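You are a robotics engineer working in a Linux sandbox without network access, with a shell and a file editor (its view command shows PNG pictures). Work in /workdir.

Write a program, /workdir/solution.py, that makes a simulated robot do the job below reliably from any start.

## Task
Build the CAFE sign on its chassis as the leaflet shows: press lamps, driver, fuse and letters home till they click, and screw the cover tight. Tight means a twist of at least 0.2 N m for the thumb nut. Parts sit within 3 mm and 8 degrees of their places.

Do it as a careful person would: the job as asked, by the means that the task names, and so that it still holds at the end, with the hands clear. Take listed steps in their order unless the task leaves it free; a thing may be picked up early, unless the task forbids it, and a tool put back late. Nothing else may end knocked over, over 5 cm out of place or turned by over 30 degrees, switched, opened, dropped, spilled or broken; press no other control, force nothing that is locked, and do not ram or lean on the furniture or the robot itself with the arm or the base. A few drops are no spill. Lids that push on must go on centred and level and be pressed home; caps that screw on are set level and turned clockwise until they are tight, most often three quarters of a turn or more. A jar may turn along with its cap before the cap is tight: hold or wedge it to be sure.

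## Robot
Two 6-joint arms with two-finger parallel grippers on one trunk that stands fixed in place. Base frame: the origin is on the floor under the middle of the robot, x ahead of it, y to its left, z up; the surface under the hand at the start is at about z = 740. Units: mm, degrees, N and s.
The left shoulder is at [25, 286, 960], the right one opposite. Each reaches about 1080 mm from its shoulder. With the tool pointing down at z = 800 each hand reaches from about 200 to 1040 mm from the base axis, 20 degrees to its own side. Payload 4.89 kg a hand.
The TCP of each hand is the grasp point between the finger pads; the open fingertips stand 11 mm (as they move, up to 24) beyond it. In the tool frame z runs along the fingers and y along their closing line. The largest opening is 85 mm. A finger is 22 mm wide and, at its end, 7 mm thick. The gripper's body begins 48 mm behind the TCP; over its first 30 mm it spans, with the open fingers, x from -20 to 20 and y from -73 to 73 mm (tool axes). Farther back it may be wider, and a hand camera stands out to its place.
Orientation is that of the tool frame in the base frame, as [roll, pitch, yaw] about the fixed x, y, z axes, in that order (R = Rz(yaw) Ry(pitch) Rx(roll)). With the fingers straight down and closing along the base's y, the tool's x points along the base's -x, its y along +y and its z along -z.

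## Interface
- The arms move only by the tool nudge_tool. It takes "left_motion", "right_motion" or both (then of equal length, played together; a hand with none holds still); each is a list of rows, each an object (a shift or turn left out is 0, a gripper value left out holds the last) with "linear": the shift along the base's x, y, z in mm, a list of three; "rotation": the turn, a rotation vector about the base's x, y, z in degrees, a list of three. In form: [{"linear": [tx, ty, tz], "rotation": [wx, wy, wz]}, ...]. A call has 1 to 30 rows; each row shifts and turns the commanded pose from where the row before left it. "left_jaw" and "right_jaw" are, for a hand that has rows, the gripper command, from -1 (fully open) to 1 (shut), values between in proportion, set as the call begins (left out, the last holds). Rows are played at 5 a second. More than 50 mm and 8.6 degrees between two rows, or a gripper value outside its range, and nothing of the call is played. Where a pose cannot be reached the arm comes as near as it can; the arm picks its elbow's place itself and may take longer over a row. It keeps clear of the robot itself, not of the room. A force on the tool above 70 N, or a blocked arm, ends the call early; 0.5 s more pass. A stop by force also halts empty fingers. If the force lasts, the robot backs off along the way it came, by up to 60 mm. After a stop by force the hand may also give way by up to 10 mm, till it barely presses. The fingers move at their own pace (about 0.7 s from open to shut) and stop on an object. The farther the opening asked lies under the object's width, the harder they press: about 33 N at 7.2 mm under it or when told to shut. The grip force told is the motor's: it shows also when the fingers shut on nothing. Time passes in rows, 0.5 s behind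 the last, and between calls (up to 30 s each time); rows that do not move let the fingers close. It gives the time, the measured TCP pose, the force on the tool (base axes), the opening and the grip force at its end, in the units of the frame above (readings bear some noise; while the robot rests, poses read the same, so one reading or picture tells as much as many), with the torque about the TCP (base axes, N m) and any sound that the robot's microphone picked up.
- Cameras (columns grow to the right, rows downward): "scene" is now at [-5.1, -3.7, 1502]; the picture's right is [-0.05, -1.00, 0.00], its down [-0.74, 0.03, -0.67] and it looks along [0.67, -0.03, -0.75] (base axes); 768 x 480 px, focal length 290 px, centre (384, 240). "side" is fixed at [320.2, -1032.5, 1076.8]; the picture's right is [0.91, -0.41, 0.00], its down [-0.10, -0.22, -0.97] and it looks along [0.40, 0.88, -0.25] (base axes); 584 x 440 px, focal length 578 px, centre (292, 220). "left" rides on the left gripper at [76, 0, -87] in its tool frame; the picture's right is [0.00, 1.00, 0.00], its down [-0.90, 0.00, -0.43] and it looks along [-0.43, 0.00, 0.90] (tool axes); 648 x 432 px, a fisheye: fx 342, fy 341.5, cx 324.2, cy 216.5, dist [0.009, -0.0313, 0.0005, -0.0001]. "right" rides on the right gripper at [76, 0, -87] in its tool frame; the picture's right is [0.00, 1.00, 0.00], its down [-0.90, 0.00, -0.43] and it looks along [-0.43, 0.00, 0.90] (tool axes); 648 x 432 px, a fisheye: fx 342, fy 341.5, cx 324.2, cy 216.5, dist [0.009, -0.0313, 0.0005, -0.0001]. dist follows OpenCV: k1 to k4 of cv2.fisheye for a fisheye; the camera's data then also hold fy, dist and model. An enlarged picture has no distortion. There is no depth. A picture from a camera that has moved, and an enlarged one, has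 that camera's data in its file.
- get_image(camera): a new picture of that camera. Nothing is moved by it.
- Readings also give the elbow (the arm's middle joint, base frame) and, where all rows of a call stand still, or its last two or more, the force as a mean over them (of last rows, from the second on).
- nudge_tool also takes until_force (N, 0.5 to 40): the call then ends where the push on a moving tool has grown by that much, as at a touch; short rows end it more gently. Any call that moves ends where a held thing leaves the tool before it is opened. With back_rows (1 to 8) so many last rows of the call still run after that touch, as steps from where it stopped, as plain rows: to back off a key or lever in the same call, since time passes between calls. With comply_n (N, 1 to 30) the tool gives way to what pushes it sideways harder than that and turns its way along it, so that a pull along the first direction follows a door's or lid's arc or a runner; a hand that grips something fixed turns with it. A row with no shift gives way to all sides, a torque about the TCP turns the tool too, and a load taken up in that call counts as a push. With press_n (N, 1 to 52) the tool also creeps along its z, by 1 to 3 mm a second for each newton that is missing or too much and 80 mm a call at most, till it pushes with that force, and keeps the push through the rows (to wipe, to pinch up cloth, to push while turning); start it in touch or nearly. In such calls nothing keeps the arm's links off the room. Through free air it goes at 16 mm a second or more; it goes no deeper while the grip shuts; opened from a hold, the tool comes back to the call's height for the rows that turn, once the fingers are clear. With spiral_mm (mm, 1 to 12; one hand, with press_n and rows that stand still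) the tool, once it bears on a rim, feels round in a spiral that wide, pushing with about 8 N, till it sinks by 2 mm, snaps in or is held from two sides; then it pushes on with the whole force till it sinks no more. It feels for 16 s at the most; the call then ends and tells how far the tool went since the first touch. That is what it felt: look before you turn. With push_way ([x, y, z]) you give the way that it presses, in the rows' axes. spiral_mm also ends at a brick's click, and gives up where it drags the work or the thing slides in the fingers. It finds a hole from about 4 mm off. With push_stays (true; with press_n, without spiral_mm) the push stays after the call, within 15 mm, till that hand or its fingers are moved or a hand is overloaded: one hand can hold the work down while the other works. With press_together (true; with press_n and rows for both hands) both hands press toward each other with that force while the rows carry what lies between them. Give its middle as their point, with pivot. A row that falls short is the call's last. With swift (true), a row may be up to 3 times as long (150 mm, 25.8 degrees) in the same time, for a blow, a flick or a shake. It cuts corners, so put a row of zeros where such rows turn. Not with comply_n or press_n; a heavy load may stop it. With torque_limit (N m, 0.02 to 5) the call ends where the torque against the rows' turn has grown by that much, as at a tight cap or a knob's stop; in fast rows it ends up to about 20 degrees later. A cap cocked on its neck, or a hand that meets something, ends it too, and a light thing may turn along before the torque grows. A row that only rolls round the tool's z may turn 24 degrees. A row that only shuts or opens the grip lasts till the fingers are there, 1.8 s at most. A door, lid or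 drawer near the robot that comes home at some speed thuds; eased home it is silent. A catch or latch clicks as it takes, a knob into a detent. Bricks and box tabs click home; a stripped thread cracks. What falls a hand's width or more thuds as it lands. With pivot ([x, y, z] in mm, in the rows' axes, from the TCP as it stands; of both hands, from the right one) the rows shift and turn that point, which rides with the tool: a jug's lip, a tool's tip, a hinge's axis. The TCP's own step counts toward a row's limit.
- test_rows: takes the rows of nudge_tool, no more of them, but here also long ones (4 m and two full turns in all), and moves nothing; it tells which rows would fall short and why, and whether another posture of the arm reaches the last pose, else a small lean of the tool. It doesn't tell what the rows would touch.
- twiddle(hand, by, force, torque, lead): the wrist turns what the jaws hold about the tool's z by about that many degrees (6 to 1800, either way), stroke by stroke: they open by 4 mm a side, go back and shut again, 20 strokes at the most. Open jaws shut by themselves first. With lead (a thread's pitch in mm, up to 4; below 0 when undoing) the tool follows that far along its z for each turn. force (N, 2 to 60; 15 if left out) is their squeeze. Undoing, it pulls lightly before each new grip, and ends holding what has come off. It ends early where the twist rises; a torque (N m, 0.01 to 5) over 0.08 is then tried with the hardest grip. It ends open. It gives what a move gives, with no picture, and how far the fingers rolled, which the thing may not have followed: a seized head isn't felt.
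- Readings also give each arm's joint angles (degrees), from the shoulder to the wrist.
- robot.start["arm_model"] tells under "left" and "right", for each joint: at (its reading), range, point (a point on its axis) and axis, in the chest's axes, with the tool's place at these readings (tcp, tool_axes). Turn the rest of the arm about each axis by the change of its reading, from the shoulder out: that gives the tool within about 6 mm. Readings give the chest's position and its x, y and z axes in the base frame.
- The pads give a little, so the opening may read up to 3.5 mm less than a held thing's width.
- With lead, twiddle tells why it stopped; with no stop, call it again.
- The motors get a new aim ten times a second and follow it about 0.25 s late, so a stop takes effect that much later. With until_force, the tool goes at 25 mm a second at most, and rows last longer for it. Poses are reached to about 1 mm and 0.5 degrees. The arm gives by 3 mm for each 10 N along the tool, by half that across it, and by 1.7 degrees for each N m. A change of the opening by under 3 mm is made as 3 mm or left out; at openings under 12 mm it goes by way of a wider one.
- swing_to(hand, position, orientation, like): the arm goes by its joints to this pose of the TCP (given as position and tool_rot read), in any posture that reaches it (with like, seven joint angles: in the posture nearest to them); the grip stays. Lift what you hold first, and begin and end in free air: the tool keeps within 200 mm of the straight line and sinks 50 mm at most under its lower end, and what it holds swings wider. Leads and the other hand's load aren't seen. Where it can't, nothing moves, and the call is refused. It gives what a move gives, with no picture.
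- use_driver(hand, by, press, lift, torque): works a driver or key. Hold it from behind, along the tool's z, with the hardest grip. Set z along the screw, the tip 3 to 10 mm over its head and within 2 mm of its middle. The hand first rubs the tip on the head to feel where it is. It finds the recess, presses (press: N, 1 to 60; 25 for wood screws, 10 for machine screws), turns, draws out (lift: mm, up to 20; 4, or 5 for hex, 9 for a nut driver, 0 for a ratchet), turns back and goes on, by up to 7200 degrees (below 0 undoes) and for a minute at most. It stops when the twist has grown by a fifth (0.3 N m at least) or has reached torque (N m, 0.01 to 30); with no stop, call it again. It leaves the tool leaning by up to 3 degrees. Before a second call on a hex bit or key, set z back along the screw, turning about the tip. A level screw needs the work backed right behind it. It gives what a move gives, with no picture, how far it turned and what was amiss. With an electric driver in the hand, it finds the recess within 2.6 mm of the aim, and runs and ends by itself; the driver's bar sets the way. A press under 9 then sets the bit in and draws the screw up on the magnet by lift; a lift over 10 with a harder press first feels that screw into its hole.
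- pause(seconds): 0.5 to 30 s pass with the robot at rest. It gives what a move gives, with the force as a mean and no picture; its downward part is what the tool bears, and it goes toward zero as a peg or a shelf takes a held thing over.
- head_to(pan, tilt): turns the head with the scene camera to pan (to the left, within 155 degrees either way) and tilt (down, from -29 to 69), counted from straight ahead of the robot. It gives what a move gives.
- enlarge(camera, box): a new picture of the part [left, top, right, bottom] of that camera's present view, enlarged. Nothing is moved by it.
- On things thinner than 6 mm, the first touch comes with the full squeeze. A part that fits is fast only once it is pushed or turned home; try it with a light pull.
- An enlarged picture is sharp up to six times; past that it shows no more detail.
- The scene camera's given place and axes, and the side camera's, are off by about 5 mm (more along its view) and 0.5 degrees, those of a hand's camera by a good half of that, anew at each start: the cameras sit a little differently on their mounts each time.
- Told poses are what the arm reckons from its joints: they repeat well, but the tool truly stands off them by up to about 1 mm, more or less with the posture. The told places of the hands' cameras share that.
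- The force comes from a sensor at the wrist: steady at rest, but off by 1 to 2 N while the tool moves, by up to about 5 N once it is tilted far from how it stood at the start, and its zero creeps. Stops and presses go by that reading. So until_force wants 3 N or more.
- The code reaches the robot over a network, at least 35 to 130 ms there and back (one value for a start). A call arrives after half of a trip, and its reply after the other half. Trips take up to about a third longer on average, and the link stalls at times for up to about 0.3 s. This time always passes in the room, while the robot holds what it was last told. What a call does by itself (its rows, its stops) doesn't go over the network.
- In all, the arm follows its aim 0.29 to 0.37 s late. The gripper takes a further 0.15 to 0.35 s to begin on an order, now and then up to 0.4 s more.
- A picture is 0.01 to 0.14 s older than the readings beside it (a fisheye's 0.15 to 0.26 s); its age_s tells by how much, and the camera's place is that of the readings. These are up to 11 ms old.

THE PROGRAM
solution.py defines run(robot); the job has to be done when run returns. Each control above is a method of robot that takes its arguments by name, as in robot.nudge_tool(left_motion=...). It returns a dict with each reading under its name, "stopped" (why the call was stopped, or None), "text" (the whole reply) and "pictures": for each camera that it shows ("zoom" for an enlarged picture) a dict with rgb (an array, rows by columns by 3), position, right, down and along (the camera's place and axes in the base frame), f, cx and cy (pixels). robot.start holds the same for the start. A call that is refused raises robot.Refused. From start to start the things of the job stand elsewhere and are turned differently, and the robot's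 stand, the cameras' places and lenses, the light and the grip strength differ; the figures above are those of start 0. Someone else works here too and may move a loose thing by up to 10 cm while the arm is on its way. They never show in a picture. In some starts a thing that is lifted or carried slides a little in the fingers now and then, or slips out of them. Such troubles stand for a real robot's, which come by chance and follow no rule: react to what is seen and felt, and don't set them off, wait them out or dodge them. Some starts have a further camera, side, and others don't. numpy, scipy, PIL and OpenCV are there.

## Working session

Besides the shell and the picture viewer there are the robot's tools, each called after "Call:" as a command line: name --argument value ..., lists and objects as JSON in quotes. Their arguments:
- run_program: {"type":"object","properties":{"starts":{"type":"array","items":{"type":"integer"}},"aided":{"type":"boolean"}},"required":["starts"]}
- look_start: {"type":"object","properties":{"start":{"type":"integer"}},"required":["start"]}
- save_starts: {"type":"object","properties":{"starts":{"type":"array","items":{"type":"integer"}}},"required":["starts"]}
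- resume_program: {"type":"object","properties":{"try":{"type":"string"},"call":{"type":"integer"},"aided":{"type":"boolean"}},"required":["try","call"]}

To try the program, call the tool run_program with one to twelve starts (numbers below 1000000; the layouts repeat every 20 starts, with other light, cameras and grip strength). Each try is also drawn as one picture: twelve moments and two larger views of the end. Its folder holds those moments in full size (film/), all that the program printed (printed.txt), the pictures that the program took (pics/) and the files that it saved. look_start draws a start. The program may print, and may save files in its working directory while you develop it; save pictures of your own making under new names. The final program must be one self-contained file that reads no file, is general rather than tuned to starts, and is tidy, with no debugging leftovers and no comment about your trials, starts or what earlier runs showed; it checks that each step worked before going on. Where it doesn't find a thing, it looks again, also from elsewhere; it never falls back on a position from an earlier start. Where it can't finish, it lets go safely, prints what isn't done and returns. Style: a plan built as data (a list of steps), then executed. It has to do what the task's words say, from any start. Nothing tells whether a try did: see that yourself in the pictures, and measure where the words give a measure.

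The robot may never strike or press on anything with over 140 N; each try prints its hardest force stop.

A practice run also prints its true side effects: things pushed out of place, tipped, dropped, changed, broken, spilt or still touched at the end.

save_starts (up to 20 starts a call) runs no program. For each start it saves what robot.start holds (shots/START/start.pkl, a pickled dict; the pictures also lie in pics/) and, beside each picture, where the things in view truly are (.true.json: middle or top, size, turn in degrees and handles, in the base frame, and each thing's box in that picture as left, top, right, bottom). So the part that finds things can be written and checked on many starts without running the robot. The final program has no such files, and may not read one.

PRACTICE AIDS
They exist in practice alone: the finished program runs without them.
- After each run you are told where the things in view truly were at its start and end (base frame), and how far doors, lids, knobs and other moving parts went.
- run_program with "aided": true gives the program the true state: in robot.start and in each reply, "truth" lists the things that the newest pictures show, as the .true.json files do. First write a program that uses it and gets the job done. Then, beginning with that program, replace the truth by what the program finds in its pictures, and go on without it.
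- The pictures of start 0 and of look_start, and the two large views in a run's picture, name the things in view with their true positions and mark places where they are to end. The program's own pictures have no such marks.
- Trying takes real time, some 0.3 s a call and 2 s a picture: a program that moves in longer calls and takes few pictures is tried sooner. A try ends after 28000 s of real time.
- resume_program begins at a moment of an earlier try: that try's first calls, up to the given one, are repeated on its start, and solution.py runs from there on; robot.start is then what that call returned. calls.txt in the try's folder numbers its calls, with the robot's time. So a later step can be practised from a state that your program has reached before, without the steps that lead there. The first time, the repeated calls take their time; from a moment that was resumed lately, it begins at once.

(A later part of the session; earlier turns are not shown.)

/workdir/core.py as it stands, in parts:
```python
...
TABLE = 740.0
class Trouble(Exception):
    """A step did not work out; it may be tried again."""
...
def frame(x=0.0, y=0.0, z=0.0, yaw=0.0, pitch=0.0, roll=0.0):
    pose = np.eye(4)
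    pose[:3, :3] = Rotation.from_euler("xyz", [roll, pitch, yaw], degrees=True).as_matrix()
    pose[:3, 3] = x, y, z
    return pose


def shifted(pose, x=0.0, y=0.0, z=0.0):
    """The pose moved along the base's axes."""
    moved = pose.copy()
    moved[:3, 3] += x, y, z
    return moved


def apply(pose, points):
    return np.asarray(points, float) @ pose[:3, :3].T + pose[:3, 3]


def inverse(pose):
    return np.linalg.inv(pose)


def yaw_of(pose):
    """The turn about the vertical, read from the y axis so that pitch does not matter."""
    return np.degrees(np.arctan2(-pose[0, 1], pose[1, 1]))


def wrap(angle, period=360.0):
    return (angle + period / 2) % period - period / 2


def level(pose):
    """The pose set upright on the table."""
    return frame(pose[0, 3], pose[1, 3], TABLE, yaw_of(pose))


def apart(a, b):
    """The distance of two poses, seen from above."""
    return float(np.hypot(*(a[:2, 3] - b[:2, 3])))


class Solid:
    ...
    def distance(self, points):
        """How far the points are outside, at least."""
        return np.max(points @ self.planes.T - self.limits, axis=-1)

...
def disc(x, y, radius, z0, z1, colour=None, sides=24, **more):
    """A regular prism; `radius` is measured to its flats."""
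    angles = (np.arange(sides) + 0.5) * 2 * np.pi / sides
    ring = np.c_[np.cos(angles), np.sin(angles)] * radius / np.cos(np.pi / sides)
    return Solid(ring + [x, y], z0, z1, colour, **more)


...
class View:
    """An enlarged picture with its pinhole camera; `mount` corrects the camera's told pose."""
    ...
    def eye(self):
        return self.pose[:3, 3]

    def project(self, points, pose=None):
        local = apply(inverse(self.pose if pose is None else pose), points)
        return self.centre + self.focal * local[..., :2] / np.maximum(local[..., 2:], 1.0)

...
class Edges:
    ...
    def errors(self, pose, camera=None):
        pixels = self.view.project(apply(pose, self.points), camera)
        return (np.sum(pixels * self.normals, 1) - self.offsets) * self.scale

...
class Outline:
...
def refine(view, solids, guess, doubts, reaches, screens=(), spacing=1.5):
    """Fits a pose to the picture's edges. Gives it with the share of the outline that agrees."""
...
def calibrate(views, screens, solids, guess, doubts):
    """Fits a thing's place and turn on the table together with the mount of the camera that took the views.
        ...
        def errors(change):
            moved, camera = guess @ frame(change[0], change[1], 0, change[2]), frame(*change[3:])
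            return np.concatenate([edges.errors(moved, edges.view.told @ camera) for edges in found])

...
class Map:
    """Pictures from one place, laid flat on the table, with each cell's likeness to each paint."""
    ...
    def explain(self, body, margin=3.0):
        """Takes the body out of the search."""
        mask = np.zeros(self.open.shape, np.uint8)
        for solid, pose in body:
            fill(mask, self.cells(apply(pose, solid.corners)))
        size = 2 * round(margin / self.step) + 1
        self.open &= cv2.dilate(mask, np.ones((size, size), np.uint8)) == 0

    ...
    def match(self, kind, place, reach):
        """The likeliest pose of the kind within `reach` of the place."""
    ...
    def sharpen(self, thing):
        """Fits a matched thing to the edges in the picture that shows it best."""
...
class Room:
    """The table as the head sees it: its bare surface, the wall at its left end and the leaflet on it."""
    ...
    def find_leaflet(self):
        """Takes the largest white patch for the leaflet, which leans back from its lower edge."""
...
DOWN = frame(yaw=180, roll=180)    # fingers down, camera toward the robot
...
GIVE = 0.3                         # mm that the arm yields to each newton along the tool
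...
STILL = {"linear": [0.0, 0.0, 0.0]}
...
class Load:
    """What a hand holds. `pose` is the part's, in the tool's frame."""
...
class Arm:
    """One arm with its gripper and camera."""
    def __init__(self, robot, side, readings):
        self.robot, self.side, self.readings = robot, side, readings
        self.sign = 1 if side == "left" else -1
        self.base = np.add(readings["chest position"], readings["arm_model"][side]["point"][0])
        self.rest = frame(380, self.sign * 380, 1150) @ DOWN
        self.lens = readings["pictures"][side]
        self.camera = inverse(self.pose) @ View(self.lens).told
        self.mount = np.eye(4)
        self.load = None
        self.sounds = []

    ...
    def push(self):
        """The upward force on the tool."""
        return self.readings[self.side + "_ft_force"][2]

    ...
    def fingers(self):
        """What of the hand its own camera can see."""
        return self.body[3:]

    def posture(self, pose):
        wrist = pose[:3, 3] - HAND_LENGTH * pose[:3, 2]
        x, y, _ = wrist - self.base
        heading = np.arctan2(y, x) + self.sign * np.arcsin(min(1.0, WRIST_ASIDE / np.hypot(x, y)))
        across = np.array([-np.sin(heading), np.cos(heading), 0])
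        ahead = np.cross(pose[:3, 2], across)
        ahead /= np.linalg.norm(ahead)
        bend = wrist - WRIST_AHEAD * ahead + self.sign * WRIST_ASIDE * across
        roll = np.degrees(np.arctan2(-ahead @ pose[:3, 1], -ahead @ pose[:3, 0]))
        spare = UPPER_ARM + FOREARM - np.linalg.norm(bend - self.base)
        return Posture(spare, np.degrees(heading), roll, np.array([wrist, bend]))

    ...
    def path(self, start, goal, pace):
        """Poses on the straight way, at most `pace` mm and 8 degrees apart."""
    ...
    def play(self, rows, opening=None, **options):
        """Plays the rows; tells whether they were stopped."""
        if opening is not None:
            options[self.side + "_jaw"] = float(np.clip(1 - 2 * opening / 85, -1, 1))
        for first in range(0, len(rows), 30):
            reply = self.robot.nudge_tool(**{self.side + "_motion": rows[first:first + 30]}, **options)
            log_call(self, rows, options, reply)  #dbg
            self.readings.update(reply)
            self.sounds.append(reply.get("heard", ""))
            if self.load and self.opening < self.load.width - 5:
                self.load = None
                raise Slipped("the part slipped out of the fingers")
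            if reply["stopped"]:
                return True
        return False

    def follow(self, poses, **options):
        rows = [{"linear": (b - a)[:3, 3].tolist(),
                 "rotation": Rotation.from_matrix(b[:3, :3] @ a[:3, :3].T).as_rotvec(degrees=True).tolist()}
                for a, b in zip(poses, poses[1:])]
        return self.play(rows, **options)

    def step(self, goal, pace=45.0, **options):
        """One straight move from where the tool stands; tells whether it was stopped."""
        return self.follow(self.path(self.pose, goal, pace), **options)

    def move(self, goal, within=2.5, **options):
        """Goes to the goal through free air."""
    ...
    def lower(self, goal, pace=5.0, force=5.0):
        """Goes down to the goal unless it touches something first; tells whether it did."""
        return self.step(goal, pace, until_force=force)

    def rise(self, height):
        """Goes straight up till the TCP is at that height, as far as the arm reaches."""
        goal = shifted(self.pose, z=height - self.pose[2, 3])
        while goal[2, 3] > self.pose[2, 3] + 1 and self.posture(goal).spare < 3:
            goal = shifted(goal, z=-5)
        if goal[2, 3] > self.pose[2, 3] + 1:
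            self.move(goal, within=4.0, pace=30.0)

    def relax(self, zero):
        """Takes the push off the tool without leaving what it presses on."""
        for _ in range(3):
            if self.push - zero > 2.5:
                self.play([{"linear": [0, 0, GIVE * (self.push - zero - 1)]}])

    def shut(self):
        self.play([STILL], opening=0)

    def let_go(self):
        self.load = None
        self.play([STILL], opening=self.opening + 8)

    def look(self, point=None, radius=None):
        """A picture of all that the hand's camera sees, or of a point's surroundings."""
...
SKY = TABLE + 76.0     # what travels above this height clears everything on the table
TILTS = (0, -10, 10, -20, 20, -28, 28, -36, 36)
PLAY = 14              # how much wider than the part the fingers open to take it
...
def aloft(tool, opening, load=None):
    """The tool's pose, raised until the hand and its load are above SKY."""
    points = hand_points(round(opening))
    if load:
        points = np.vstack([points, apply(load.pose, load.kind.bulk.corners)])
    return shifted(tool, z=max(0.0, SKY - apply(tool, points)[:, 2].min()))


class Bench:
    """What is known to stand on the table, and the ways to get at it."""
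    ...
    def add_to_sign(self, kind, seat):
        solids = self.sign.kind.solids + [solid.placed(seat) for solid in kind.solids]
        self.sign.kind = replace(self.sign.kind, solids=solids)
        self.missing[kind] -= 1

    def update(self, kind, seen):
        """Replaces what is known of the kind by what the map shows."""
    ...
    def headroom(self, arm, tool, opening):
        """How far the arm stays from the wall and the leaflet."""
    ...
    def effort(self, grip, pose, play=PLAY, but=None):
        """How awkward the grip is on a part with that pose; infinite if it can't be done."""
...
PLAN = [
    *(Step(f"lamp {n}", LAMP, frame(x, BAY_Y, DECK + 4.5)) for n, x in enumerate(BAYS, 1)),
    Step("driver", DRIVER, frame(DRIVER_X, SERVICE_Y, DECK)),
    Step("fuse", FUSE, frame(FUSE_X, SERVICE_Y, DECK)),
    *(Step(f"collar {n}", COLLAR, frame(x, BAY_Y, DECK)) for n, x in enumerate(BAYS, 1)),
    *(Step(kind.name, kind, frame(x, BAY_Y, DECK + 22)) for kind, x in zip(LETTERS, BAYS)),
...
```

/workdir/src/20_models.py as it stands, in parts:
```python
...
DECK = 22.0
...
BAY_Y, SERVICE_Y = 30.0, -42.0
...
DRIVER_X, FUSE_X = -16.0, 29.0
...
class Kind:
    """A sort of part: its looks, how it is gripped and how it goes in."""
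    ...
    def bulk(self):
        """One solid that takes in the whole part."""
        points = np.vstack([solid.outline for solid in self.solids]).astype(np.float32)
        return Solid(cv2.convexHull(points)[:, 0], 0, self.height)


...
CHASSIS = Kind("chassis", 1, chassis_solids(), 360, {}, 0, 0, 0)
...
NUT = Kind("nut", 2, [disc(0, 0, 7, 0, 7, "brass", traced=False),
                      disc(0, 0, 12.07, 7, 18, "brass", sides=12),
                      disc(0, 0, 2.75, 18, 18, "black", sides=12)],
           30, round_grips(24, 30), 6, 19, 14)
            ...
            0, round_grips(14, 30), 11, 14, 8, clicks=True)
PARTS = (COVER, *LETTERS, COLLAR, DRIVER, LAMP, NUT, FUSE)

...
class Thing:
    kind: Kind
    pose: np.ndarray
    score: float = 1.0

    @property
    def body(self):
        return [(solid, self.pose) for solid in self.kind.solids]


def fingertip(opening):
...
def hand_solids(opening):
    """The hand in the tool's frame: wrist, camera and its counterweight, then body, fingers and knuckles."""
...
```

```bash
cd /workdir; python - <<'E'
s=open('src/20_models.py').read()
s=s.replace('PARTS = (','''HOLDER = Kind("fuse holder", 1, [disc(0, 0, 10.5, 0, 8, "black")], 0,
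              {turn: 21 for turn in (0, 30, 150, 180, 210, 330)}, 2.5, 0, 0)
PARTS = (''')
open('src/20_models.py','w').write(s)
s=open('src/50_planning.py').read()
s=s.rstrip()+'''

    def pull(self, steps):
        """The shortest shift of the chassis that brings all the steps' seats within easy reach."""
        def spare(shift):
            seats = [shifted(self.sign.pose @ step.seat, *shift) for step in steps]
            return min(max(arm.posture(frame(*seat[:2, 3], SKY + 32) @ DOWN).spare for arm in self.arms) for seat in seats)

        def merit(shift):
            back = inverse(shifted(self.sign.pose, *shift))
            gaps = [CHASSIS.bulk.distance(apply(back @ thing.pose, thing.kind.bulk.corners)).min() for thing in self.loose]
            return min(spare(shift), 18) - np.hypot(*shift) / 10 + min(*gaps, 8) / 3

        if spare((0, 0)) > 11:
            return None
        return max(((x, y) for x in range(-48, 1, 4) for y in range(-40, 41, 8) if np.hypot(x, y) < 48.5), key=merit)


'''
open('src/50_planning.py','w').write(s)
E
cat > src/60_job.py <<'E'
# ---------------------------------------------------------------- the work

SURVEY_AREA = (450, -800), (1180, 820)
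SURVEY_STRIPS = ((820, 250), (330, -230), (-150, -800))
IN_FRONT = np.array([[x, y, TABLE] for x in range(600, 900, 12) for y in range(-500, 500, 12)])
NUDGES = ((0, 0), (0, 0), (0.8, 0), (-0.8, 0), (0, 0.8), (0, -0.8))


class Job:
    def __init__(self, robot):
        self.robot = robot
        readings = dict(robot.start)
        self.arms = [Arm(robot, side, readings) for side in ("left", "right")]
        self.bench = Bench(self.arms)
        self.head_mount = np.eye(4)

    # ------------------------------------------------------------ getting about

    def park(self, arm):
        if np.linalg.norm((arm.pose - arm.rest)[:3, 3]) > 20:
            self.travel(arm, arm.rest)

    def travel(self, arm, goal, opening=None):
        """Goes over everything on the table to the goal, or to where it is above SKY."""
        if goal is not arm.rest:
            self.park(self.arms[1 - self.arms.index(arm)])
        widest = max(arm.opening, opening or 0)
        arm.rise(aloft(arm.pose, arm.opening, arm.load)[2, 3])
        goal = aloft(goal, opening or arm.opening, arm.load)
        middle = (arm.pose + goal)[:3, 3] / 2
        inland = frame(min(middle[0], 680), min(middle[1], 300), 900) @ DOWN
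        ways = [arm.path(arm.pose, goal, 45), arm.path(arm.pose, inland, 45) + arm.path(inland, goal, 45)[1:]]
        ways = [[arm.pose] + [aloft(pose, widest, arm.load) for pose in way[1:-1]] + [goal] for way in ways]
        if self.bench.room:
            gaps = [min(self.bench.headroom(arm, pose, widest) for pose in way) for way in ways]
            ways = ways if gaps[0] > min(12, gaps[1] - 1) else ways[1:]
        if arm.follow(ways[0], opening=opening):
            raise Trouble(f"the {arm.side} arm was stopped: {arm.readings['stopped']}")
        if np.linalg.norm((arm.pose - goal)[:3, 3]) > 3:
            arm.move(goal)

    # ------------------------------------------------------------ looking

    def head_views(self):
        for arm in self.arms:
            self.park(arm)
        whole = View(self.robot.get_image(camera="scene")["pictures"]["scene"])
        views = []
        for strip in SURVEY_STRIPS:
            pixels = whole.project([[x, y, TABLE] for x, _ in SURVEY_AREA for y in strip]).clip(0, whole.rgb.shape[1::-1])
            area = [int(edge) for edge in (*pixels.min(axis=0), *pixels.max(axis=0))]
            views.append(View(self.robot.enlarge(camera="scene", box=area)["pictures"]["zoom"], self.head_mount))
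        return views

    def survey(self, views):
        """Finds the table, the chassis, the leaflet and the loose parts in the head's views."""
        bench, hands = self.bench, [pair for arm in self.arms for pair in arm.body]
        rough = Map(views, *SURVEY_AREA, 5.0, IN_FRONT, hands).match(bench.sign.kind, np.array([780.0, 0]), 400)
        seen = Map(views, *SURVEY_AREA, 2.0, IN_FRONT, hands)
        sign = seen.sharpen(seen.match(bench.sign.kind, rough.pose[:2, 3], 30))
        if sign.score < 0.6:
            raise Trouble("the chassis is not in sight")
        bench.sign, bench.room = sign, Room(seen)
        seen.explain(sign.body)
        bench.room.find_leaflet()
        for kind in PARTS:
            if bench.missing[kind]:
                bench.update(kind, seen)
        log_survey(self)  #dbg

    def calibrate_hand(self, arm):
        """Finds how the hand's camera sits, from three views of the chassis; finds the chassis too."""
        sign = self.bench.sign
        place = sign.pose[:2, 3] - arm.base[:2]
        place = arm.base[:2] + place * min(1.0, 850 / np.linalg.norm(place))
        views, screens = [], []
        for turn in (-80, 0, 80):
            self.travel(arm, frame(*place, TABLE + 160, yaw_of(frame(yaw=0)) + turn) @ DOWN, opening=85)
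            arm.play([STILL])
            views.append(arm.look())
            screens.append(arm.fingers)
        seen = self.flatten(arm, views[1], sign.pose, 260, 2.5, screens[1])
        guess = seen.sharpen(seen.match(sign.kind, sign.pose[:2, 3], 60))
        pose, mount, agreement = calibrate(views, screens, sign.kind.solids, guess.pose, [10, 10, 3, 3, 3, 4, 0.4, 0.4, 0.4])
        note("calibrated", arm.side, six(pose), six(mount), agreement, guess.score)  #dbg
        if agreement < 0.3:
            raise Trouble(f"the {arm.side} hand's camera does not make out the chassis")
        sign.pose, arm.mount = pose, mount

    def prepare(self):
        """Learns the table and the cameras' errors."""
        self.robot.head_to(pan=0, tilt=45)
        views = self.head_views()
        self.survey(views)
        seen = self.bench.sign.pose
        for arm in sorted(self.arms, key=lambda arm: arm.sign * seen[1, 3]):
            self.calibrate_hand(arm)
        exact = self.bench.sign.pose
        view = min(views, key=lambda view: abs(view.project(seen[:3, 3])[0] - view.rgb.shape[1] / 2))
        self.head_mount = inverse(view.told) @ exact @ inverse(seen) @ view.told
        for view in views:
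            view.pose = view.told @ self.head_mount
        self.bench.loose = []
        self.survey(views)
        self.bench.sign.pose = exact

    def flatten(self, arm, view, middle, reach, step, screens):
        return Map([view], middle[:2, 3] - reach, middle[:2, 3] + reach, step, self.bench.room.ground, screens)

    def spot(self, arm, thing):
        """Looks for the thing with the hand's camera; gives it back if it is about where it was."""
        kind = thing.kind
        seen = self.flatten(arm, arm.look(), thing.pose, 150 + kind.radius, 1.0 + kind.radius / 70, arm.fingers)
        seen.explain(self.bench.sign.body)
        for found in self.bench.update(kind, seen):
            note("  spotted", kind.name, six(found.pose), round(found.score, 2), "expected", six(thing.pose))  #dbg
            turned = wrap(yaw_of(found.pose) - yaw_of(thing.pose), kind.period) if kind.period else 0
            if apart(found.pose, thing.pose) < 20 and abs(turned) < 16:
                found.pose = frame(*found.pose[:3, 3], yaw_of(thing.pose) + turned)
                return found
        return None

    def sight_sign(self, arm, view):
        """The chassis's pose as this arm's camera sees it from where it is."""
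        sign, screens = self.bench.sign, arm.fingers + arm.cargo
        pose, agreement = refine(view, sign.kind.solids, sign.pose, [4, 4, 1.2, 1.5, 0.3, 0.3], (5, 2.5, 1.2, 0.8), screens, 2.0)
        if agreement < 0.5:
            note("  sign not where expected", agreement)  #dbg
            found = self.flatten(arm, view, sign.pose, 320, 3.0, screens).match(sign.kind, sign.pose[:2, 3], 110)
            pose, agreement = refine(view, sign.kind.solids, found.pose, [8, 8, 1.2, 3, 0.3, 0.3], (12, 6, 3, 1.5, 0.8), screens, 2.0)
        log_fit("sign", arm, view, sign.kind.solids, sign.pose, pose, agreement, screens)  #dbg
        if agreement < 0.5:
            raise Trouble("the chassis is not where it was")
        sign.pose = level(pose)
        return pose

    def sight_load(self, arm, view, reaches):
        """Measures how the part sits in the fingers."""
        load = arm.load
        axes = frame(yaw=yaw_of(inverse(load.pose)))
        solids = [solid.placed(inverse(axes)) for solid in load.kind.solids]
        guess = arm.pose @ load.pose @ axes
        screens = [(solid, arm.pose) for solid in hand_solids(load.width + 4)[3:]] + self.bench.sign.body
        spin = 0.6 if load.kind.period else 1e-3
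        pose, agreement = refine(view, solids, guess, [2, 0.7, 0.6, spin, 0.4, 0.2], reaches, screens, 1.0)
        if agreement < 0.6:
            slid = refine(view, solids, guess, [5, 0.7, 4, spin, 6, 0.3], (8, 5, 3, *reaches), screens, 1.0)
            note("  slid?", agreement, slid[1])  #dbg
            if slid[1] > agreement + 0.1:
                pose, agreement = slid
        log_fit(load.kind.name, arm, view, solids, guess, pose, agreement, screens)  #dbg
        load.pose = inverse(arm.pose) @ pose @ inverse(axes)

    # ------------------------------------------------------------ handling

    def take(self, grip, pose):
        """Closes the fingers on the part that has this pose."""
        arm, tool = grip.arm, pose @ grip.hold
        arm.move(shifted(tool, z=TABLE + 36 - min(pose[2, 3] + grip.kind.grip_height, TABLE + 10)))
        if arm.lower(tool):
            raise Trouble(f"the fingers met something on their way to the {grip.kind.name}")
        arm.shut()
        if abs(arm.opening - grip.width) > 3.5:
            arm.play([STILL], opening=grip.width + PLAY)
            raise Trouble(f"the fingers missed the {grip.kind.name}")
        held = inverse(grip.hold)
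        held[[0, 2], 3] = (inverse(arm.pose) @ pose)[[0, 2], 3]
        arm.load = Load(grip.kind, held, grip.width)

    def set_down(self, arm, spot):
        kind, tool = arm.load.kind, spot @ inverse(arm.load.pose)
        self.travel(arm, tool)
        arm.move(shifted(tool, z=34))
        zero = arm.push
        if not arm.lower(shifted(tool, z=5)):
            arm.lower(shifted(tool, z=-3), pace=2.0, force=3.5)
        arm.relax(zero)
        self.bench.loose.append(Thing(kind, level(arm.pose @ arm.load.pose)))
        arm.let_go()

    def fetch(self, step):
        """Gets a part into a hand that can put it in; gives that hand and the part's seat."""
        for _ in range(8):
            route = self.bench.route(step.kind, step.seat)
            grip, arm = route.grip, route.grip.arm
            note(step.name, "route", arm.side, grip.turn, grip.tilt, six(route.thing.pose), route.seats, six(route.goal), round(route.cost, 1))  #dbg
            self.travel(arm, route.thing.pose @ grip.hold, opening=grip.width + PLAY)
            thing = self.spot(arm, route.thing)
            if not thing or self.bench.effort(grip, thing.pose, but=thing) == np.inf:
                continue
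            self.take(grip, thing.pose)
            self.bench.loose.remove(thing)
            if route.seats:
                return arm, route.goal
            self.set_down(arm, route.goal)
        raise Trouble(f"the {step.kind.name} could not be fetched")

    def draw_near(self, steps):
        """Slides the chassis closer, by its fuse holder, if a seat is beyond easy reach."""
        bench = self.bench
        shift = bench.pull(steps)
        if shift is None:
            return
        holder = frame(FUSE_X, SERVICE_Y, DECK)
        options = bench.options(HOLDER, bench.sign.pose @ holder, TILTS[:5], play=10)
        if not options:
            raise Trouble("no hand reaches the chassis")
        grip = options[0][1]
        arm = grip.arm
        note("pull", shift, arm.side, grip.turn, grip.tilt)  #dbg
        self.travel(arm, bench.sign.pose @ holder @ grip.hold, opening=grip.width + 10)
        self.take(grip, self.sight_sign(arm, arm.look()) @ holder)
        arm.move(shifted(arm.pose, *shift), pace=6.0)
        bench.sign.pose = shifted(bench.sign.pose, *shift)
        arm.let_go()
        arm.rise(SKY + 40)
        self.sight_sign(arm, arm.look())

    def insert(self, arm, seat):
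        """Lowers the held part past the rim of its seat; gives the seat's pose and the tool's unloaded push."""
        load, kind = arm.load, arm.load.kind
        self.travel(arm, self.bench.sign.pose @ seat @ inverse(load.pose))
        view = arm.look()
        sign = self.sight_sign(arm, view)
        self.sight_load(arm, view, (4, 2, 1))
        for nudge in NUDGES:
            hover = shifted(sign @ seat @ inverse(load.pose), z=kind.lead)
            if arm.pose[2, 3] > hover[2, 3] + 8:
                if apart(arm.pose, hover) > 3:
                    arm.move(shifted(hover, z=arm.pose[2, 3] - hover[2, 3]))
                arm.lower(hover)
            sign = self.sight_sign(arm, arm.look())
            self.sight_load(arm, arm.look(apply(arm.pose @ load.pose, [0, 0, kind.height / 2]), min(kind.radius + 8, 70)), (2, 1, 0.6))
            goal = sign @ seat @ frame(*nudge) @ inverse(load.pose)
            note("  off at hover", six(inverse(sign @ seat) @ arm.pose @ load.pose))  #dbg
            arm.move(shifted(goal, z=kind.lead - 1.5), within=0.4, pace=5.0)
            zero = arm.push
            if kind.lead < kind.rim + 10 or not arm.lower(shifted(goal, z=kind.rim + 3), pace=3.0, force=4.0):
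                arm.lower(shifted(goal, z=-1.5), pace=1.5, force=3.5)
            height = arm.pose[2, 3] - goal[2, 3]
            note("  touched at", six(inverse(sign @ seat) @ arm.pose @ load.pose))  #dbg
            if height < kind.rim - 1.5 or kind is NUT:
                return sign @ seat, zero
            arm.rise(goal[2, 3] + kind.lead)
        raise Trouble(f"the {kind.name} does not go into its seat")

    def press(self, arm, seat, zero):
        """Presses the held part home."""
        kind = arm.load.kind
        for force in ((18, 28, 36) if kind.clicks else (8,)):
            arm.lower(shifted(arm.pose, z=-(kind.rim + GIVE * force)), pace=1.0, force=force)
            note("  pressed", force, six(inverse(seat) @ arm.pose @ arm.load.pose), arm.sounds)  #dbg
            arm.relax(zero)
            if any(arm.sounds):
                break

    def fit(self, step):
        arm, seat = self.fetch(step)
        arm.sounds = []
        placed, zero = self.insert(arm, seat)
        if step.kind is NUT:
            self.screw(arm, placed, zero)
        else:
            self.press(arm, placed, zero)
        dev_seated(self, arm, seat)  #dbg
        arm.let_go()
        arm.rise(aloft(arm.pose, arm.opening)[2, 3])
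        self.bench.add_to_sign(step.kind, seat)
        dev_released(self, arm, step, seat)  #dbg


E
python - <<'E'
s=open('/workdir/src/40_arms.py').read()
s=s.replace('''    def posture(self, pose):''','''    @property
    def cargo(self):
        return Thing(self.load.kind, self.pose @ self.load.pose).body if self.load else []

    def posture(self, pose):''')
s=s.replace('self.sounds.append(reply.get("heard", ""))','self.sounds += [reply["heard"]] if reply.get("heard") else []')
open('/workdir/src/40_arms.py','w').write(s)
s=open('/workdir/src/60_job.py').read()
s=s.replace("yaw_of(frame(yaw=0)) + turn","turn")
open('/workdir/src/60_job.py','w').write(s)
E
mkdir -p devsrc; cat > devsrc/log.py <<'E'
# ---- dev only
import json,pickle,time,os,sys,traceback
np.set_printoptions(suppress=True,linewidth=200)
class Dev: calls=0; zooms=0; clock=0; t0=time.time(); last=None; truth=None; f=None
def six(T): return [float(x) for x in np.round(np.r_[T[:3,3],Rotation.from_matrix(T[:3,:3]).as_euler('xyz',degrees=True)[::-1]],2)]
def note(*a):
    s=f'[{Dev.calls} {Dev.clock:.0f}s {time.time()-Dev.t0:.0f}r] '+' '.join(str(round(float(x),2)) if isinstance(x,(float,np.floating)) else str(x) for x in a)
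    open('log.txt','a').write(s+'\n')
class Proxy:
    def __init__(s,r): s.r=r; s.start=r.start; s.Refused=r.Refused
    def __getattr__(s,n):
        def f(**k):
            Dev.calls+=1; rep=getattr(s.r,n)(**k); Dev.clock=rep.get('clock',Dev.clock); Dev.zooms+=n=='enlarge'
            if 'truth' in rep: Dev.truth=rep['truth']
            return rep
        return f
SKIP=('left_','right_','chest','head ','pictures','text','clock','stopped','truth','left joints','right joints','stops so')
def log_call(arm,rows,options,l):
    h=arm.side; d=np.round(np.sum([r.get('linear',[0,0,0]) for r in rows],0),1).tolist()
    note('      .',h[0],len(rows),d,{k[-5:]:round(v,2) if isinstance(v,float) else v for k,v in options.items()},'->',l[h+'_position'],l[h+'_tool_rot'],'F',l[h+'_ft_force'],'T',l[h+'_ft_torque'],'w',l[h+'_gripper_width'],(l['stopped'] or '')[:70],{k:v for k,v in l.items() if not k.startswith(SKIP)} or '')
def log_survey(job):
    b=job.bench; note('survey',six(b.sign.pose),b.sign.score,'wall',b.room.wall,[six(p) for _,p in b.room.leaflet],[(t.kind.name,*np.round(six(t.pose)[:4:1]).astype(int)[[0,1,3]].tolist(),round(t.score,2)) for t in b.loose])
def log_fit(tag,arm,view,solids,guess,pose,q,screens):
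    note('    fit',tag,'#',Dev.zooms-1,six(inverse(guess)@pose),'q',q,six(pose) if tag=='sign' else '')
    pickle.dump(dict(tag=tag,n=Dev.zooms-1,call=Dev.calls,mount=arm.mount,tool=arm.pose,w=arm.opening,guess=guess,pose=pose,q=q,load=arm.load and (arm.load.kind.name,arm.load.pose),side=arm.side),open('fits.pkl','ab'))
def dev_seated(job,arm,seat):
    if not DEEP or not arm.load: return
    sign=job.sight_sign(arm,arm.look()); k=arm.load.kind
    job.sight_load(arm,arm.look(apply(arm.pose@arm.load.pose,[0,0,k.height/2]),min(k.radius+8,70)),(2,1,.6))
    note('  SEATED',k.name,six(inverse(sign@seat)@arm.pose@arm.load.pose))
def dev_released(job,arm,step,seat):
    if DEEP:
        sign=job.sight_sign(arm,arm.look()); k=step.kind; v=arm.look(apply(sign@seat,[0,0,k.height/2]),k.radius+10)
        p,q=refine(v,k.solids,sign@seat,[2,2,1,2 if k.period else .001,1,1],(3,1.5,.8,.6),arm.fingers,1.0); log_fit('free '+k.name,arm,v,k.solids,sign@seat,p,q,[])
    r=job.robot; job.robot=None
    for a in job.arms: a.robot=None; a.readings.pop('pictures',None); a.lens={k:v for k,v in a.lens.items() if k!='rgb'}
    job.robot=r
    for a in job.arms: a.robot=r
    note('DONE',step.name)
DEEP=True
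E
cat > devsrc/run1.py <<'E'
def screw(self,arm,seat,zero):
    note('nut at',six(inverse(seat)@arm.pose@arm.load.pose))
    arm.lower(shifted(arm.pose,z=-12),pace=1.0,force=8.0); note('nut pushed',six(inverse(seat)@arm.pose@arm.load.pose))
    for i in range(3):
        arm.play([{'rotation':[0,0,-15]}]*4,press_n=6); note('nut turned',six(inverse(seat)@arm.pose@arm.load.pose))
    arm.look(arm.pose[:3,3]-[0,0,15],30)
    arm.load=None
    for i in range(4):
        r=self.robot.twiddle(hand=arm.side,by=360,lead=1.5,torque=0.3); arm.readings.update(r); log_call(arm,[STILL],{},r); arm.look(arm.pose[:3,3]-[0,0,15],30)
        note(r['text'][-400:])
        if r['stopped']: break
Job.screw=screw
def run(robot):
    k=0
    while True:
        try: os.mkdir(f'/workdir/lock/{k}'); break
        except FileExistsError: k+=1
    job=Job(Proxy(robot))
    steps=[[0,6,10],[4,5,14],[14,15],[3,9,13]][k%4]
    try:
        job.prepare(); job.draw_near(PLAN)
        for i in steps: job.fit(PLAN[i])
    except Exception: note(traceback.format_exc()); print(traceback.format_exc()[-500:])
    print(steps,Dev.clock,time.time()-Dev.t0)
E
cat > build.sh <<'E'
cd /workdir; cat src/*.py devsrc/log.py > core.py
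[ -n "$1" ] && cat core.py devsrc/$1.py > solution.py
rm -rf lock/*
true
E
sh build.sh run1; python -c "import core"; python -m pyflakes solution.py 2>/dev/null | head
```

```text
(no output)
```

Call:
run_program --starts '[0,4,13,6]' --aided true

```text
start 0: the program ran to its end; ended at 244 s after 92 calls; force stops 0; side effects: none; picture: runs/010_start0/film.png
truly, at the start (base frame, mm): sign chassis middle [744.0, -122.0, 772.0], turned -92.0 degrees; driver cover middle [788.0, 132.0, 754.0], turned -64.0 degrees; letter collar middle [657.0, 307.0, 754.0], turned -15.0 degrees; letter collar middle [754.0, 369.0, 754.0], turned -148.0 degrees; letter collar middle [619.0, 208.0, 754.0], turned -118.0 degrees; letter collar middle [843.0, 258.0, 754.0], turned 18.0 degrees; lamp module middle [589.0, 18.0, 748.0], turned 128.0 degrees; letter face middle [814.0, -357.0, 750.0], turned -50.0 degrees; lamp module middle [618.0, -274.0, 748.0], turned 163.0 degrees; letter face middle [754.0, -588.0, 750.0], turned 8.0 degrees; lamp module middle [541.0, 194.0, 748.0], turned 112.0 degrees; letter face middle [724.0, -424.0, 750.0], turned -84.0 degrees; lamp module middle [671.0, -338.0, 748.0], turned 38.0 degrees; letter face middle [557.0, -134.0, 750.0], turned -34.0 degrees; lamp driver middle [664.0, 109.0, 749.0], turned -31.0 degrees; fuse cartridge middle [662.0, -433.0, 751.0], turned 66.0 degrees
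truly, at the end (base frame, mm): sign chassis middle [744.0, -122.0, 772.0], turned -92.0 degrees; driver cover middle [703.0, -122.0, 776.0], turned -92.0 degrees; letter collar middle [657.0, 307.0, 754.0], turned -15.0 degrees; letter collar middle [754.0, 369.0, 754.0], turned -148.0 degrees; letter collar middle [619.0, 208.0, 754.0], turned -118.0 degrees; letter collar middle [843.0, 258.0, 754.0], turned 18.0 degrees; lamp module middle [589.0, 18.0, 748.0], turned 128.0 degrees; letter face middle [814.0, -357.0, 750.0], turned -50.0 degrees; lamp module middle [618.0, -274.0, 748.0], turned 163.0 degrees; letter face middle [754.0, -588.0, 750.0], turned 8.0 degrees; lamp module middle [541.0, 194.0, 748.0], turned 112.0 degrees; letter face middle [724.0, -424.0, 750.0], turned -84.0 degrees; lamp module middle [671.0, -338.0, 748.0], turned 38.0 degrees; letter face middle [557.0, -134.0, 750.0], turned -34.0 degrees; lamp driver middle [664.0, 109.0, 749.0], turned -31.0 degrees; fuse cartridge middle [662.0, -433.0, 751.0], turned 66.0 degrees
[14, 15] 243.8 267.5129179954529

start 4: the program ran to its end; ended at 130 s after 99 calls; force stops 0; side effects: none; picture: runs/010_start4/film.png
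truly, at the start (base frame, mm): sign chassis middle [777.0, 89.0, 772.0], turned -81.0 degrees; driver cover middle [605.0, 487.0, 754.0], turned 83.0 degrees; letter collar middle [691.0, 446.0, 754.0], turned 13.0 degrees; letter collar middle [631.0, 227.0, 754.0], turned 75.0 degrees; letter collar middle [895.0, 463.0, 754.0], turned -73.0 degrees; letter collar middle [808.0, 378.0, 754.0], turned 14.0 degrees; lamp module middle [677.0, 560.0, 748.0], turned 112.0 degrees; letter face middle [847.0, -211.0, 750.0], turned -23.0 degrees; lamp module middle [574.0, 85.0, 748.0], turned 96.0 degrees; letter face middle [728.0, -177.0, 750.0], turned -26.0 degrees; lamp module middle [538.0, 394.0, 748.0], turned -112.0 degrees; letter face middle [824.0, -336.0, 750.0], turned 174.0 degrees; lamp module middle [618.0, 28.0, 748.0], turned -86.0 degrees; letter face middle [607.0, -267.0, 750.0], turned -46.0 degrees; lamp driver middle [660.0, 298.0, 749.0], turned -24.0 degrees; fuse cartridge middle [637.0, -18.0, 751.0], turned 140.0 degrees
truly, at the end (base frame, mm): sign chassis middle [776.0, 89.0, 772.0], turned -80.0 degrees; driver cover middle [736.0, 82.0, 776.0], turned -80.0 degrees; letter collar middle [691.0, 446.0, 754.0], turned 13.0 degrees; letter collar middle [631.0, 227.0, 754.0], turned 75.0 degrees; letter collar middle [895.0, 463.0, 754.0], turned -73.0 degrees; letter collar middle [808.0, 378.0, 754.0], turned 14.0 degrees; lamp module middle [677.0, 560.0, 748.0], turned 112.0 degrees; letter face middle [847.0, -211.0, 750.0], turned -23.0 degrees; lamp module middle [574.0, 85.0, 748.0], turned 96.0 degrees; letter face middle [728.0, -177.0, 750.0], turned -26.0 degrees; lamp module middle [538.0, 394.0, 748.0], turned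 -112.0 degrees; letter face middle [824.0, -336.0, 750.0], turned 174.0 degrees; lamp module middle [618.0, 28.0, 748.0], turned -86.0 degrees; letter face middle [607.0, -267.0, 750.0], turned -46.0 degrees; lamp driver middle [733.0, 98.0, 772.0], turned -80.0 degrees; fuse cartridge middle [741.0, 54.0, 773.0], turned 149.0 degrees
[4, 5, 14] 129.5 180.3146631717682

start 13: the program ran to its end; ended at 97 s after 82 calls; force stops 0; side effects: gs lamp is still touched; picture: runs/010_start13/film.png
truly, at the start (base frame, mm): sign chassis middle [706.0, 79.0, 772.0], turned -72.0 degrees; driver cover middle [587.0, 506.0, 754.0], turned 92.0 degrees; letter collar middle [898.0, 521.0, 754.0], turned 53.0 degrees; letter collar middle [945.0, 371.0, 754.0], turned -95.0 degrees; letter collar middle [743.0, 482.0, 754.0], turned 123.0 degrees; letter collar middle [825.0, 334.0, 754.0], turned -157.0 degrees; lamp module middle [688.0, 285.0, 748.0], turned -163.0 degrees; letter face middle [868.0, -233.0, 750.0], turned 46.0 degrees; lamp module middle [660.0, 358.0, 748.0], turned -147.0 degrees; letter face middle [751.0, -209.0, 750.0], turned 127.0 degrees; lamp module middle [546.0, -158.0, 748.0], turned -106.0 degrees; letter face middle [640.0, -168.0, 750.0], turned -57.0 degrees; lamp module middle [606.0, 300.0, 748.0], turned -86.0 degrees; letter face middle [712.0, -317.0, 750.0], turned -25.0 degrees; lamp driver middle [590.0, -349.0, 749.0], turned 159.0 degrees; fuse cartridge middle [829.0, -361.0, 751.0], turned 177.0 degrees
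truly, at the end (base frame, mm): sign chassis middle [706.0, 79.0, 772.0], turned -72.0 degrees; driver cover middle [587.0, 506.0, 754.0], turned 92.0 degrees; letter collar middle [898.0, 521.0, 754.0], turned 53.0 degrees; letter collar middle [945.0, 371.0, 754.0], turned -95.0 degrees; letter collar middle [743.0, 482.0, 754.0], turned 123.0 degrees; letter collar middle [825.0, 334.0, 754.0], turned -157.0 degrees; lamp module middle [701.0, 189.0, 786.0], turned 108.0 degrees; letter face middle [868.0, -233.0, 750.0], turned 46.0 degrees; lamp module middle [660.0, 358.0, 748.0], turned -147.0 degrees; letter face middle [751.0, -209.0, 750.0], turned 127.0 degrees; lamp module middle [546.0, -158.0, 748.0], turned -106.0 degrees; letter face middle [640.0, -168.0, 750.0], turned -57.0 degrees; lamp module middle [606.0, 300.0, 748.0], turned -86.0 degrees; letter face middle [712.0, -317.0, 750.0], turned -25.0 degrees; lamp driver middle [590.0, -349.0, 749.0], turned 159.0 degrees; fuse cartridge middle [829.0, -361.0, 751.0], turned 177.0 degrees
Traceback (most recent call last):
  File "solution.py", line 1383, in run
    for i in steps: job.fit(PLAN[i])
                    ~~~~~~~^^^^^^^^^
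  File "solution.py", line 1292, in fit
    placed, zero = self.insert(arm, seat)
                   ~~~~~~~~~~~^^^^^^^^^^^
  File "solution.py", line 1277, in insert
    raise Trouble(f"the {kind.name} does not go into its seat")
<run_path>.Trouble: the lamp does not go into its seat

[0, 6, 10] 97.1 136.9370574951172

start 6: the program ran to its end; ended at 119 s after 93 calls; force stops 0; side effects: gs lamp is still touched; picture: runs/010_start6/film.png
truly, at the start (base frame, mm): sign chassis middle [880.0, 15.0, 772.0], turned -82.0 degrees; driver cover middle [622.0, 363.0, 754.0], turned 87.0 degrees; letter collar middle [934.0, 514.0, 754.0], turned -78.0 degrees; letter collar middle [763.0, 431.0, 754.0], turned 71.0 degrees; letter collar middle [654.0, 95.0, 754.0], turned 89.0 degrees; letter collar middle [659.0, 190.0, 754.0], turned -108.0 degrees; lamp module middle [712.0, 300.0, 748.0], turned 30.0 degrees; letter face middle [892.0, -328.0, 750.0], turned -38.0 degrees; lamp module middle [748.0, -38.0, 748.0], turned 77.0 degrees; letter face middle [712.0, -161.0, 750.0], turned 85.0 degrees; lamp module middle [738.0, 118.0, 748.0], turned -169.0 degrees; letter face middle [741.0, -323.0, 750.0], turned 90.0 degrees; lamp module middle [687.0, -25.0, 748.0], turned -46.0 degrees; letter face middle [987.0, -241.0, 750.0], turned 85.0 degrees; lamp driver middle [702.0, -240.0, 749.0], turned 129.0 degrees; fuse cartridge middle [972.0, -376.0, 751.0], turned 41.0 degrees
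truly, at the end (base frame, mm): sign chassis middle [841.0, -6.0, 772.0], turned -84.0 degrees; driver cover middle [622.0, 363.0, 754.0], turned 87.0 degrees; letter collar middle [934.0, 514.0, 754.0], turned -78.0 degrees; letter collar middle [763.0, 431.0, 754.0], turned 71.0 degrees; letter collar middle [654.0, 95.0, 754.0], turned 89.0 degrees; letter collar middle [659.0, 190.0, 754.0], turned -108.0 degrees; lamp module middle [712.0, 300.0, 748.0], turned 30.0 degrees; letter face middle [892.0, -328.0, 750.0], turned -38.0 degrees; lamp module middle [748.0, -38.0, 748.0], turned 77.0 degrees; letter face middle [712.0, -161.0, 750.0], turned 85.0 degrees; lamp module middle [738.0, 118.0, 748.0], turned -169.0 degrees; letter face middle [741.0, -323.0, 750.0], turned 90.0 degrees; lamp module middle [882.0, -109.0, 785.0], turned 97.0 degrees; letter face middle [987.0, -241.0, 750.0], turned 85.0 degrees; lamp driver middle [702.0, -240.0, 749.0], turned 129.0 degrees; fuse cartridge middle [972.0, -376.0, 751.0], turned 41.0 degrees
Traceback (most recent call last):
  File "solution.py", line 1383, in run
    for i in steps: job.fit(PLAN[i])
                    ~~~~~~~^^^^^^^^^
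  File "solution.py", line 1292, in fit
    placed, zero = self.insert(arm, seat)
                   ~~~~~~~~~~~^^^^^^^^^^^
  File "solution.py", line 1277, in insert
    raise Trouble(f"the {kind.name} does not go into its seat")
<run_path>.Trouble: the lamp does not go into its seat

[3, 9, 13] 119.3 147.41607332229614
```

```bash
cd /workdir && ls && ls src devsrc runs | head -80 && wc -l src/*.py
```

```text
__pycache__
build.sh
core.py
dev.py
devsrc
dv.py
he0.pkl
lay.py
lock
mont.py
pics
runs
shots
solution.py
src
start0
t1.py
t2.py
t3.py
t4.py
t5.py
t6.py
t7.py
tri.py
v
devsrc:
log.py
run1.py

runs:
002_start1
003_start0
004_start0
005_start0
006_start0
007_start0
007_start1
007_start2
007_start3
007_start4
007_start5
008_start20
008_start40
008_start60
008_start80
009_start0
009_start13
009_start18
009_start2
009_start4
009_start6
009_start8
009_start9
010_start0
010_start13
010_start4
010_start6

src:
10_geometry.py
20_models.py
30_vision.py
35_search.py
40_arms.py
50_planning.py
60_job.py
90_plan.py
  138 src/10_geometry.py
  156 src/20_models.py
  172 src/30_vision.py
  203 src/35_search.py
  181 src/40_arms.py
  182 src/50_planning.py
  271 src/60_job.py
   18 src/90_plan.py
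 1321 total
```

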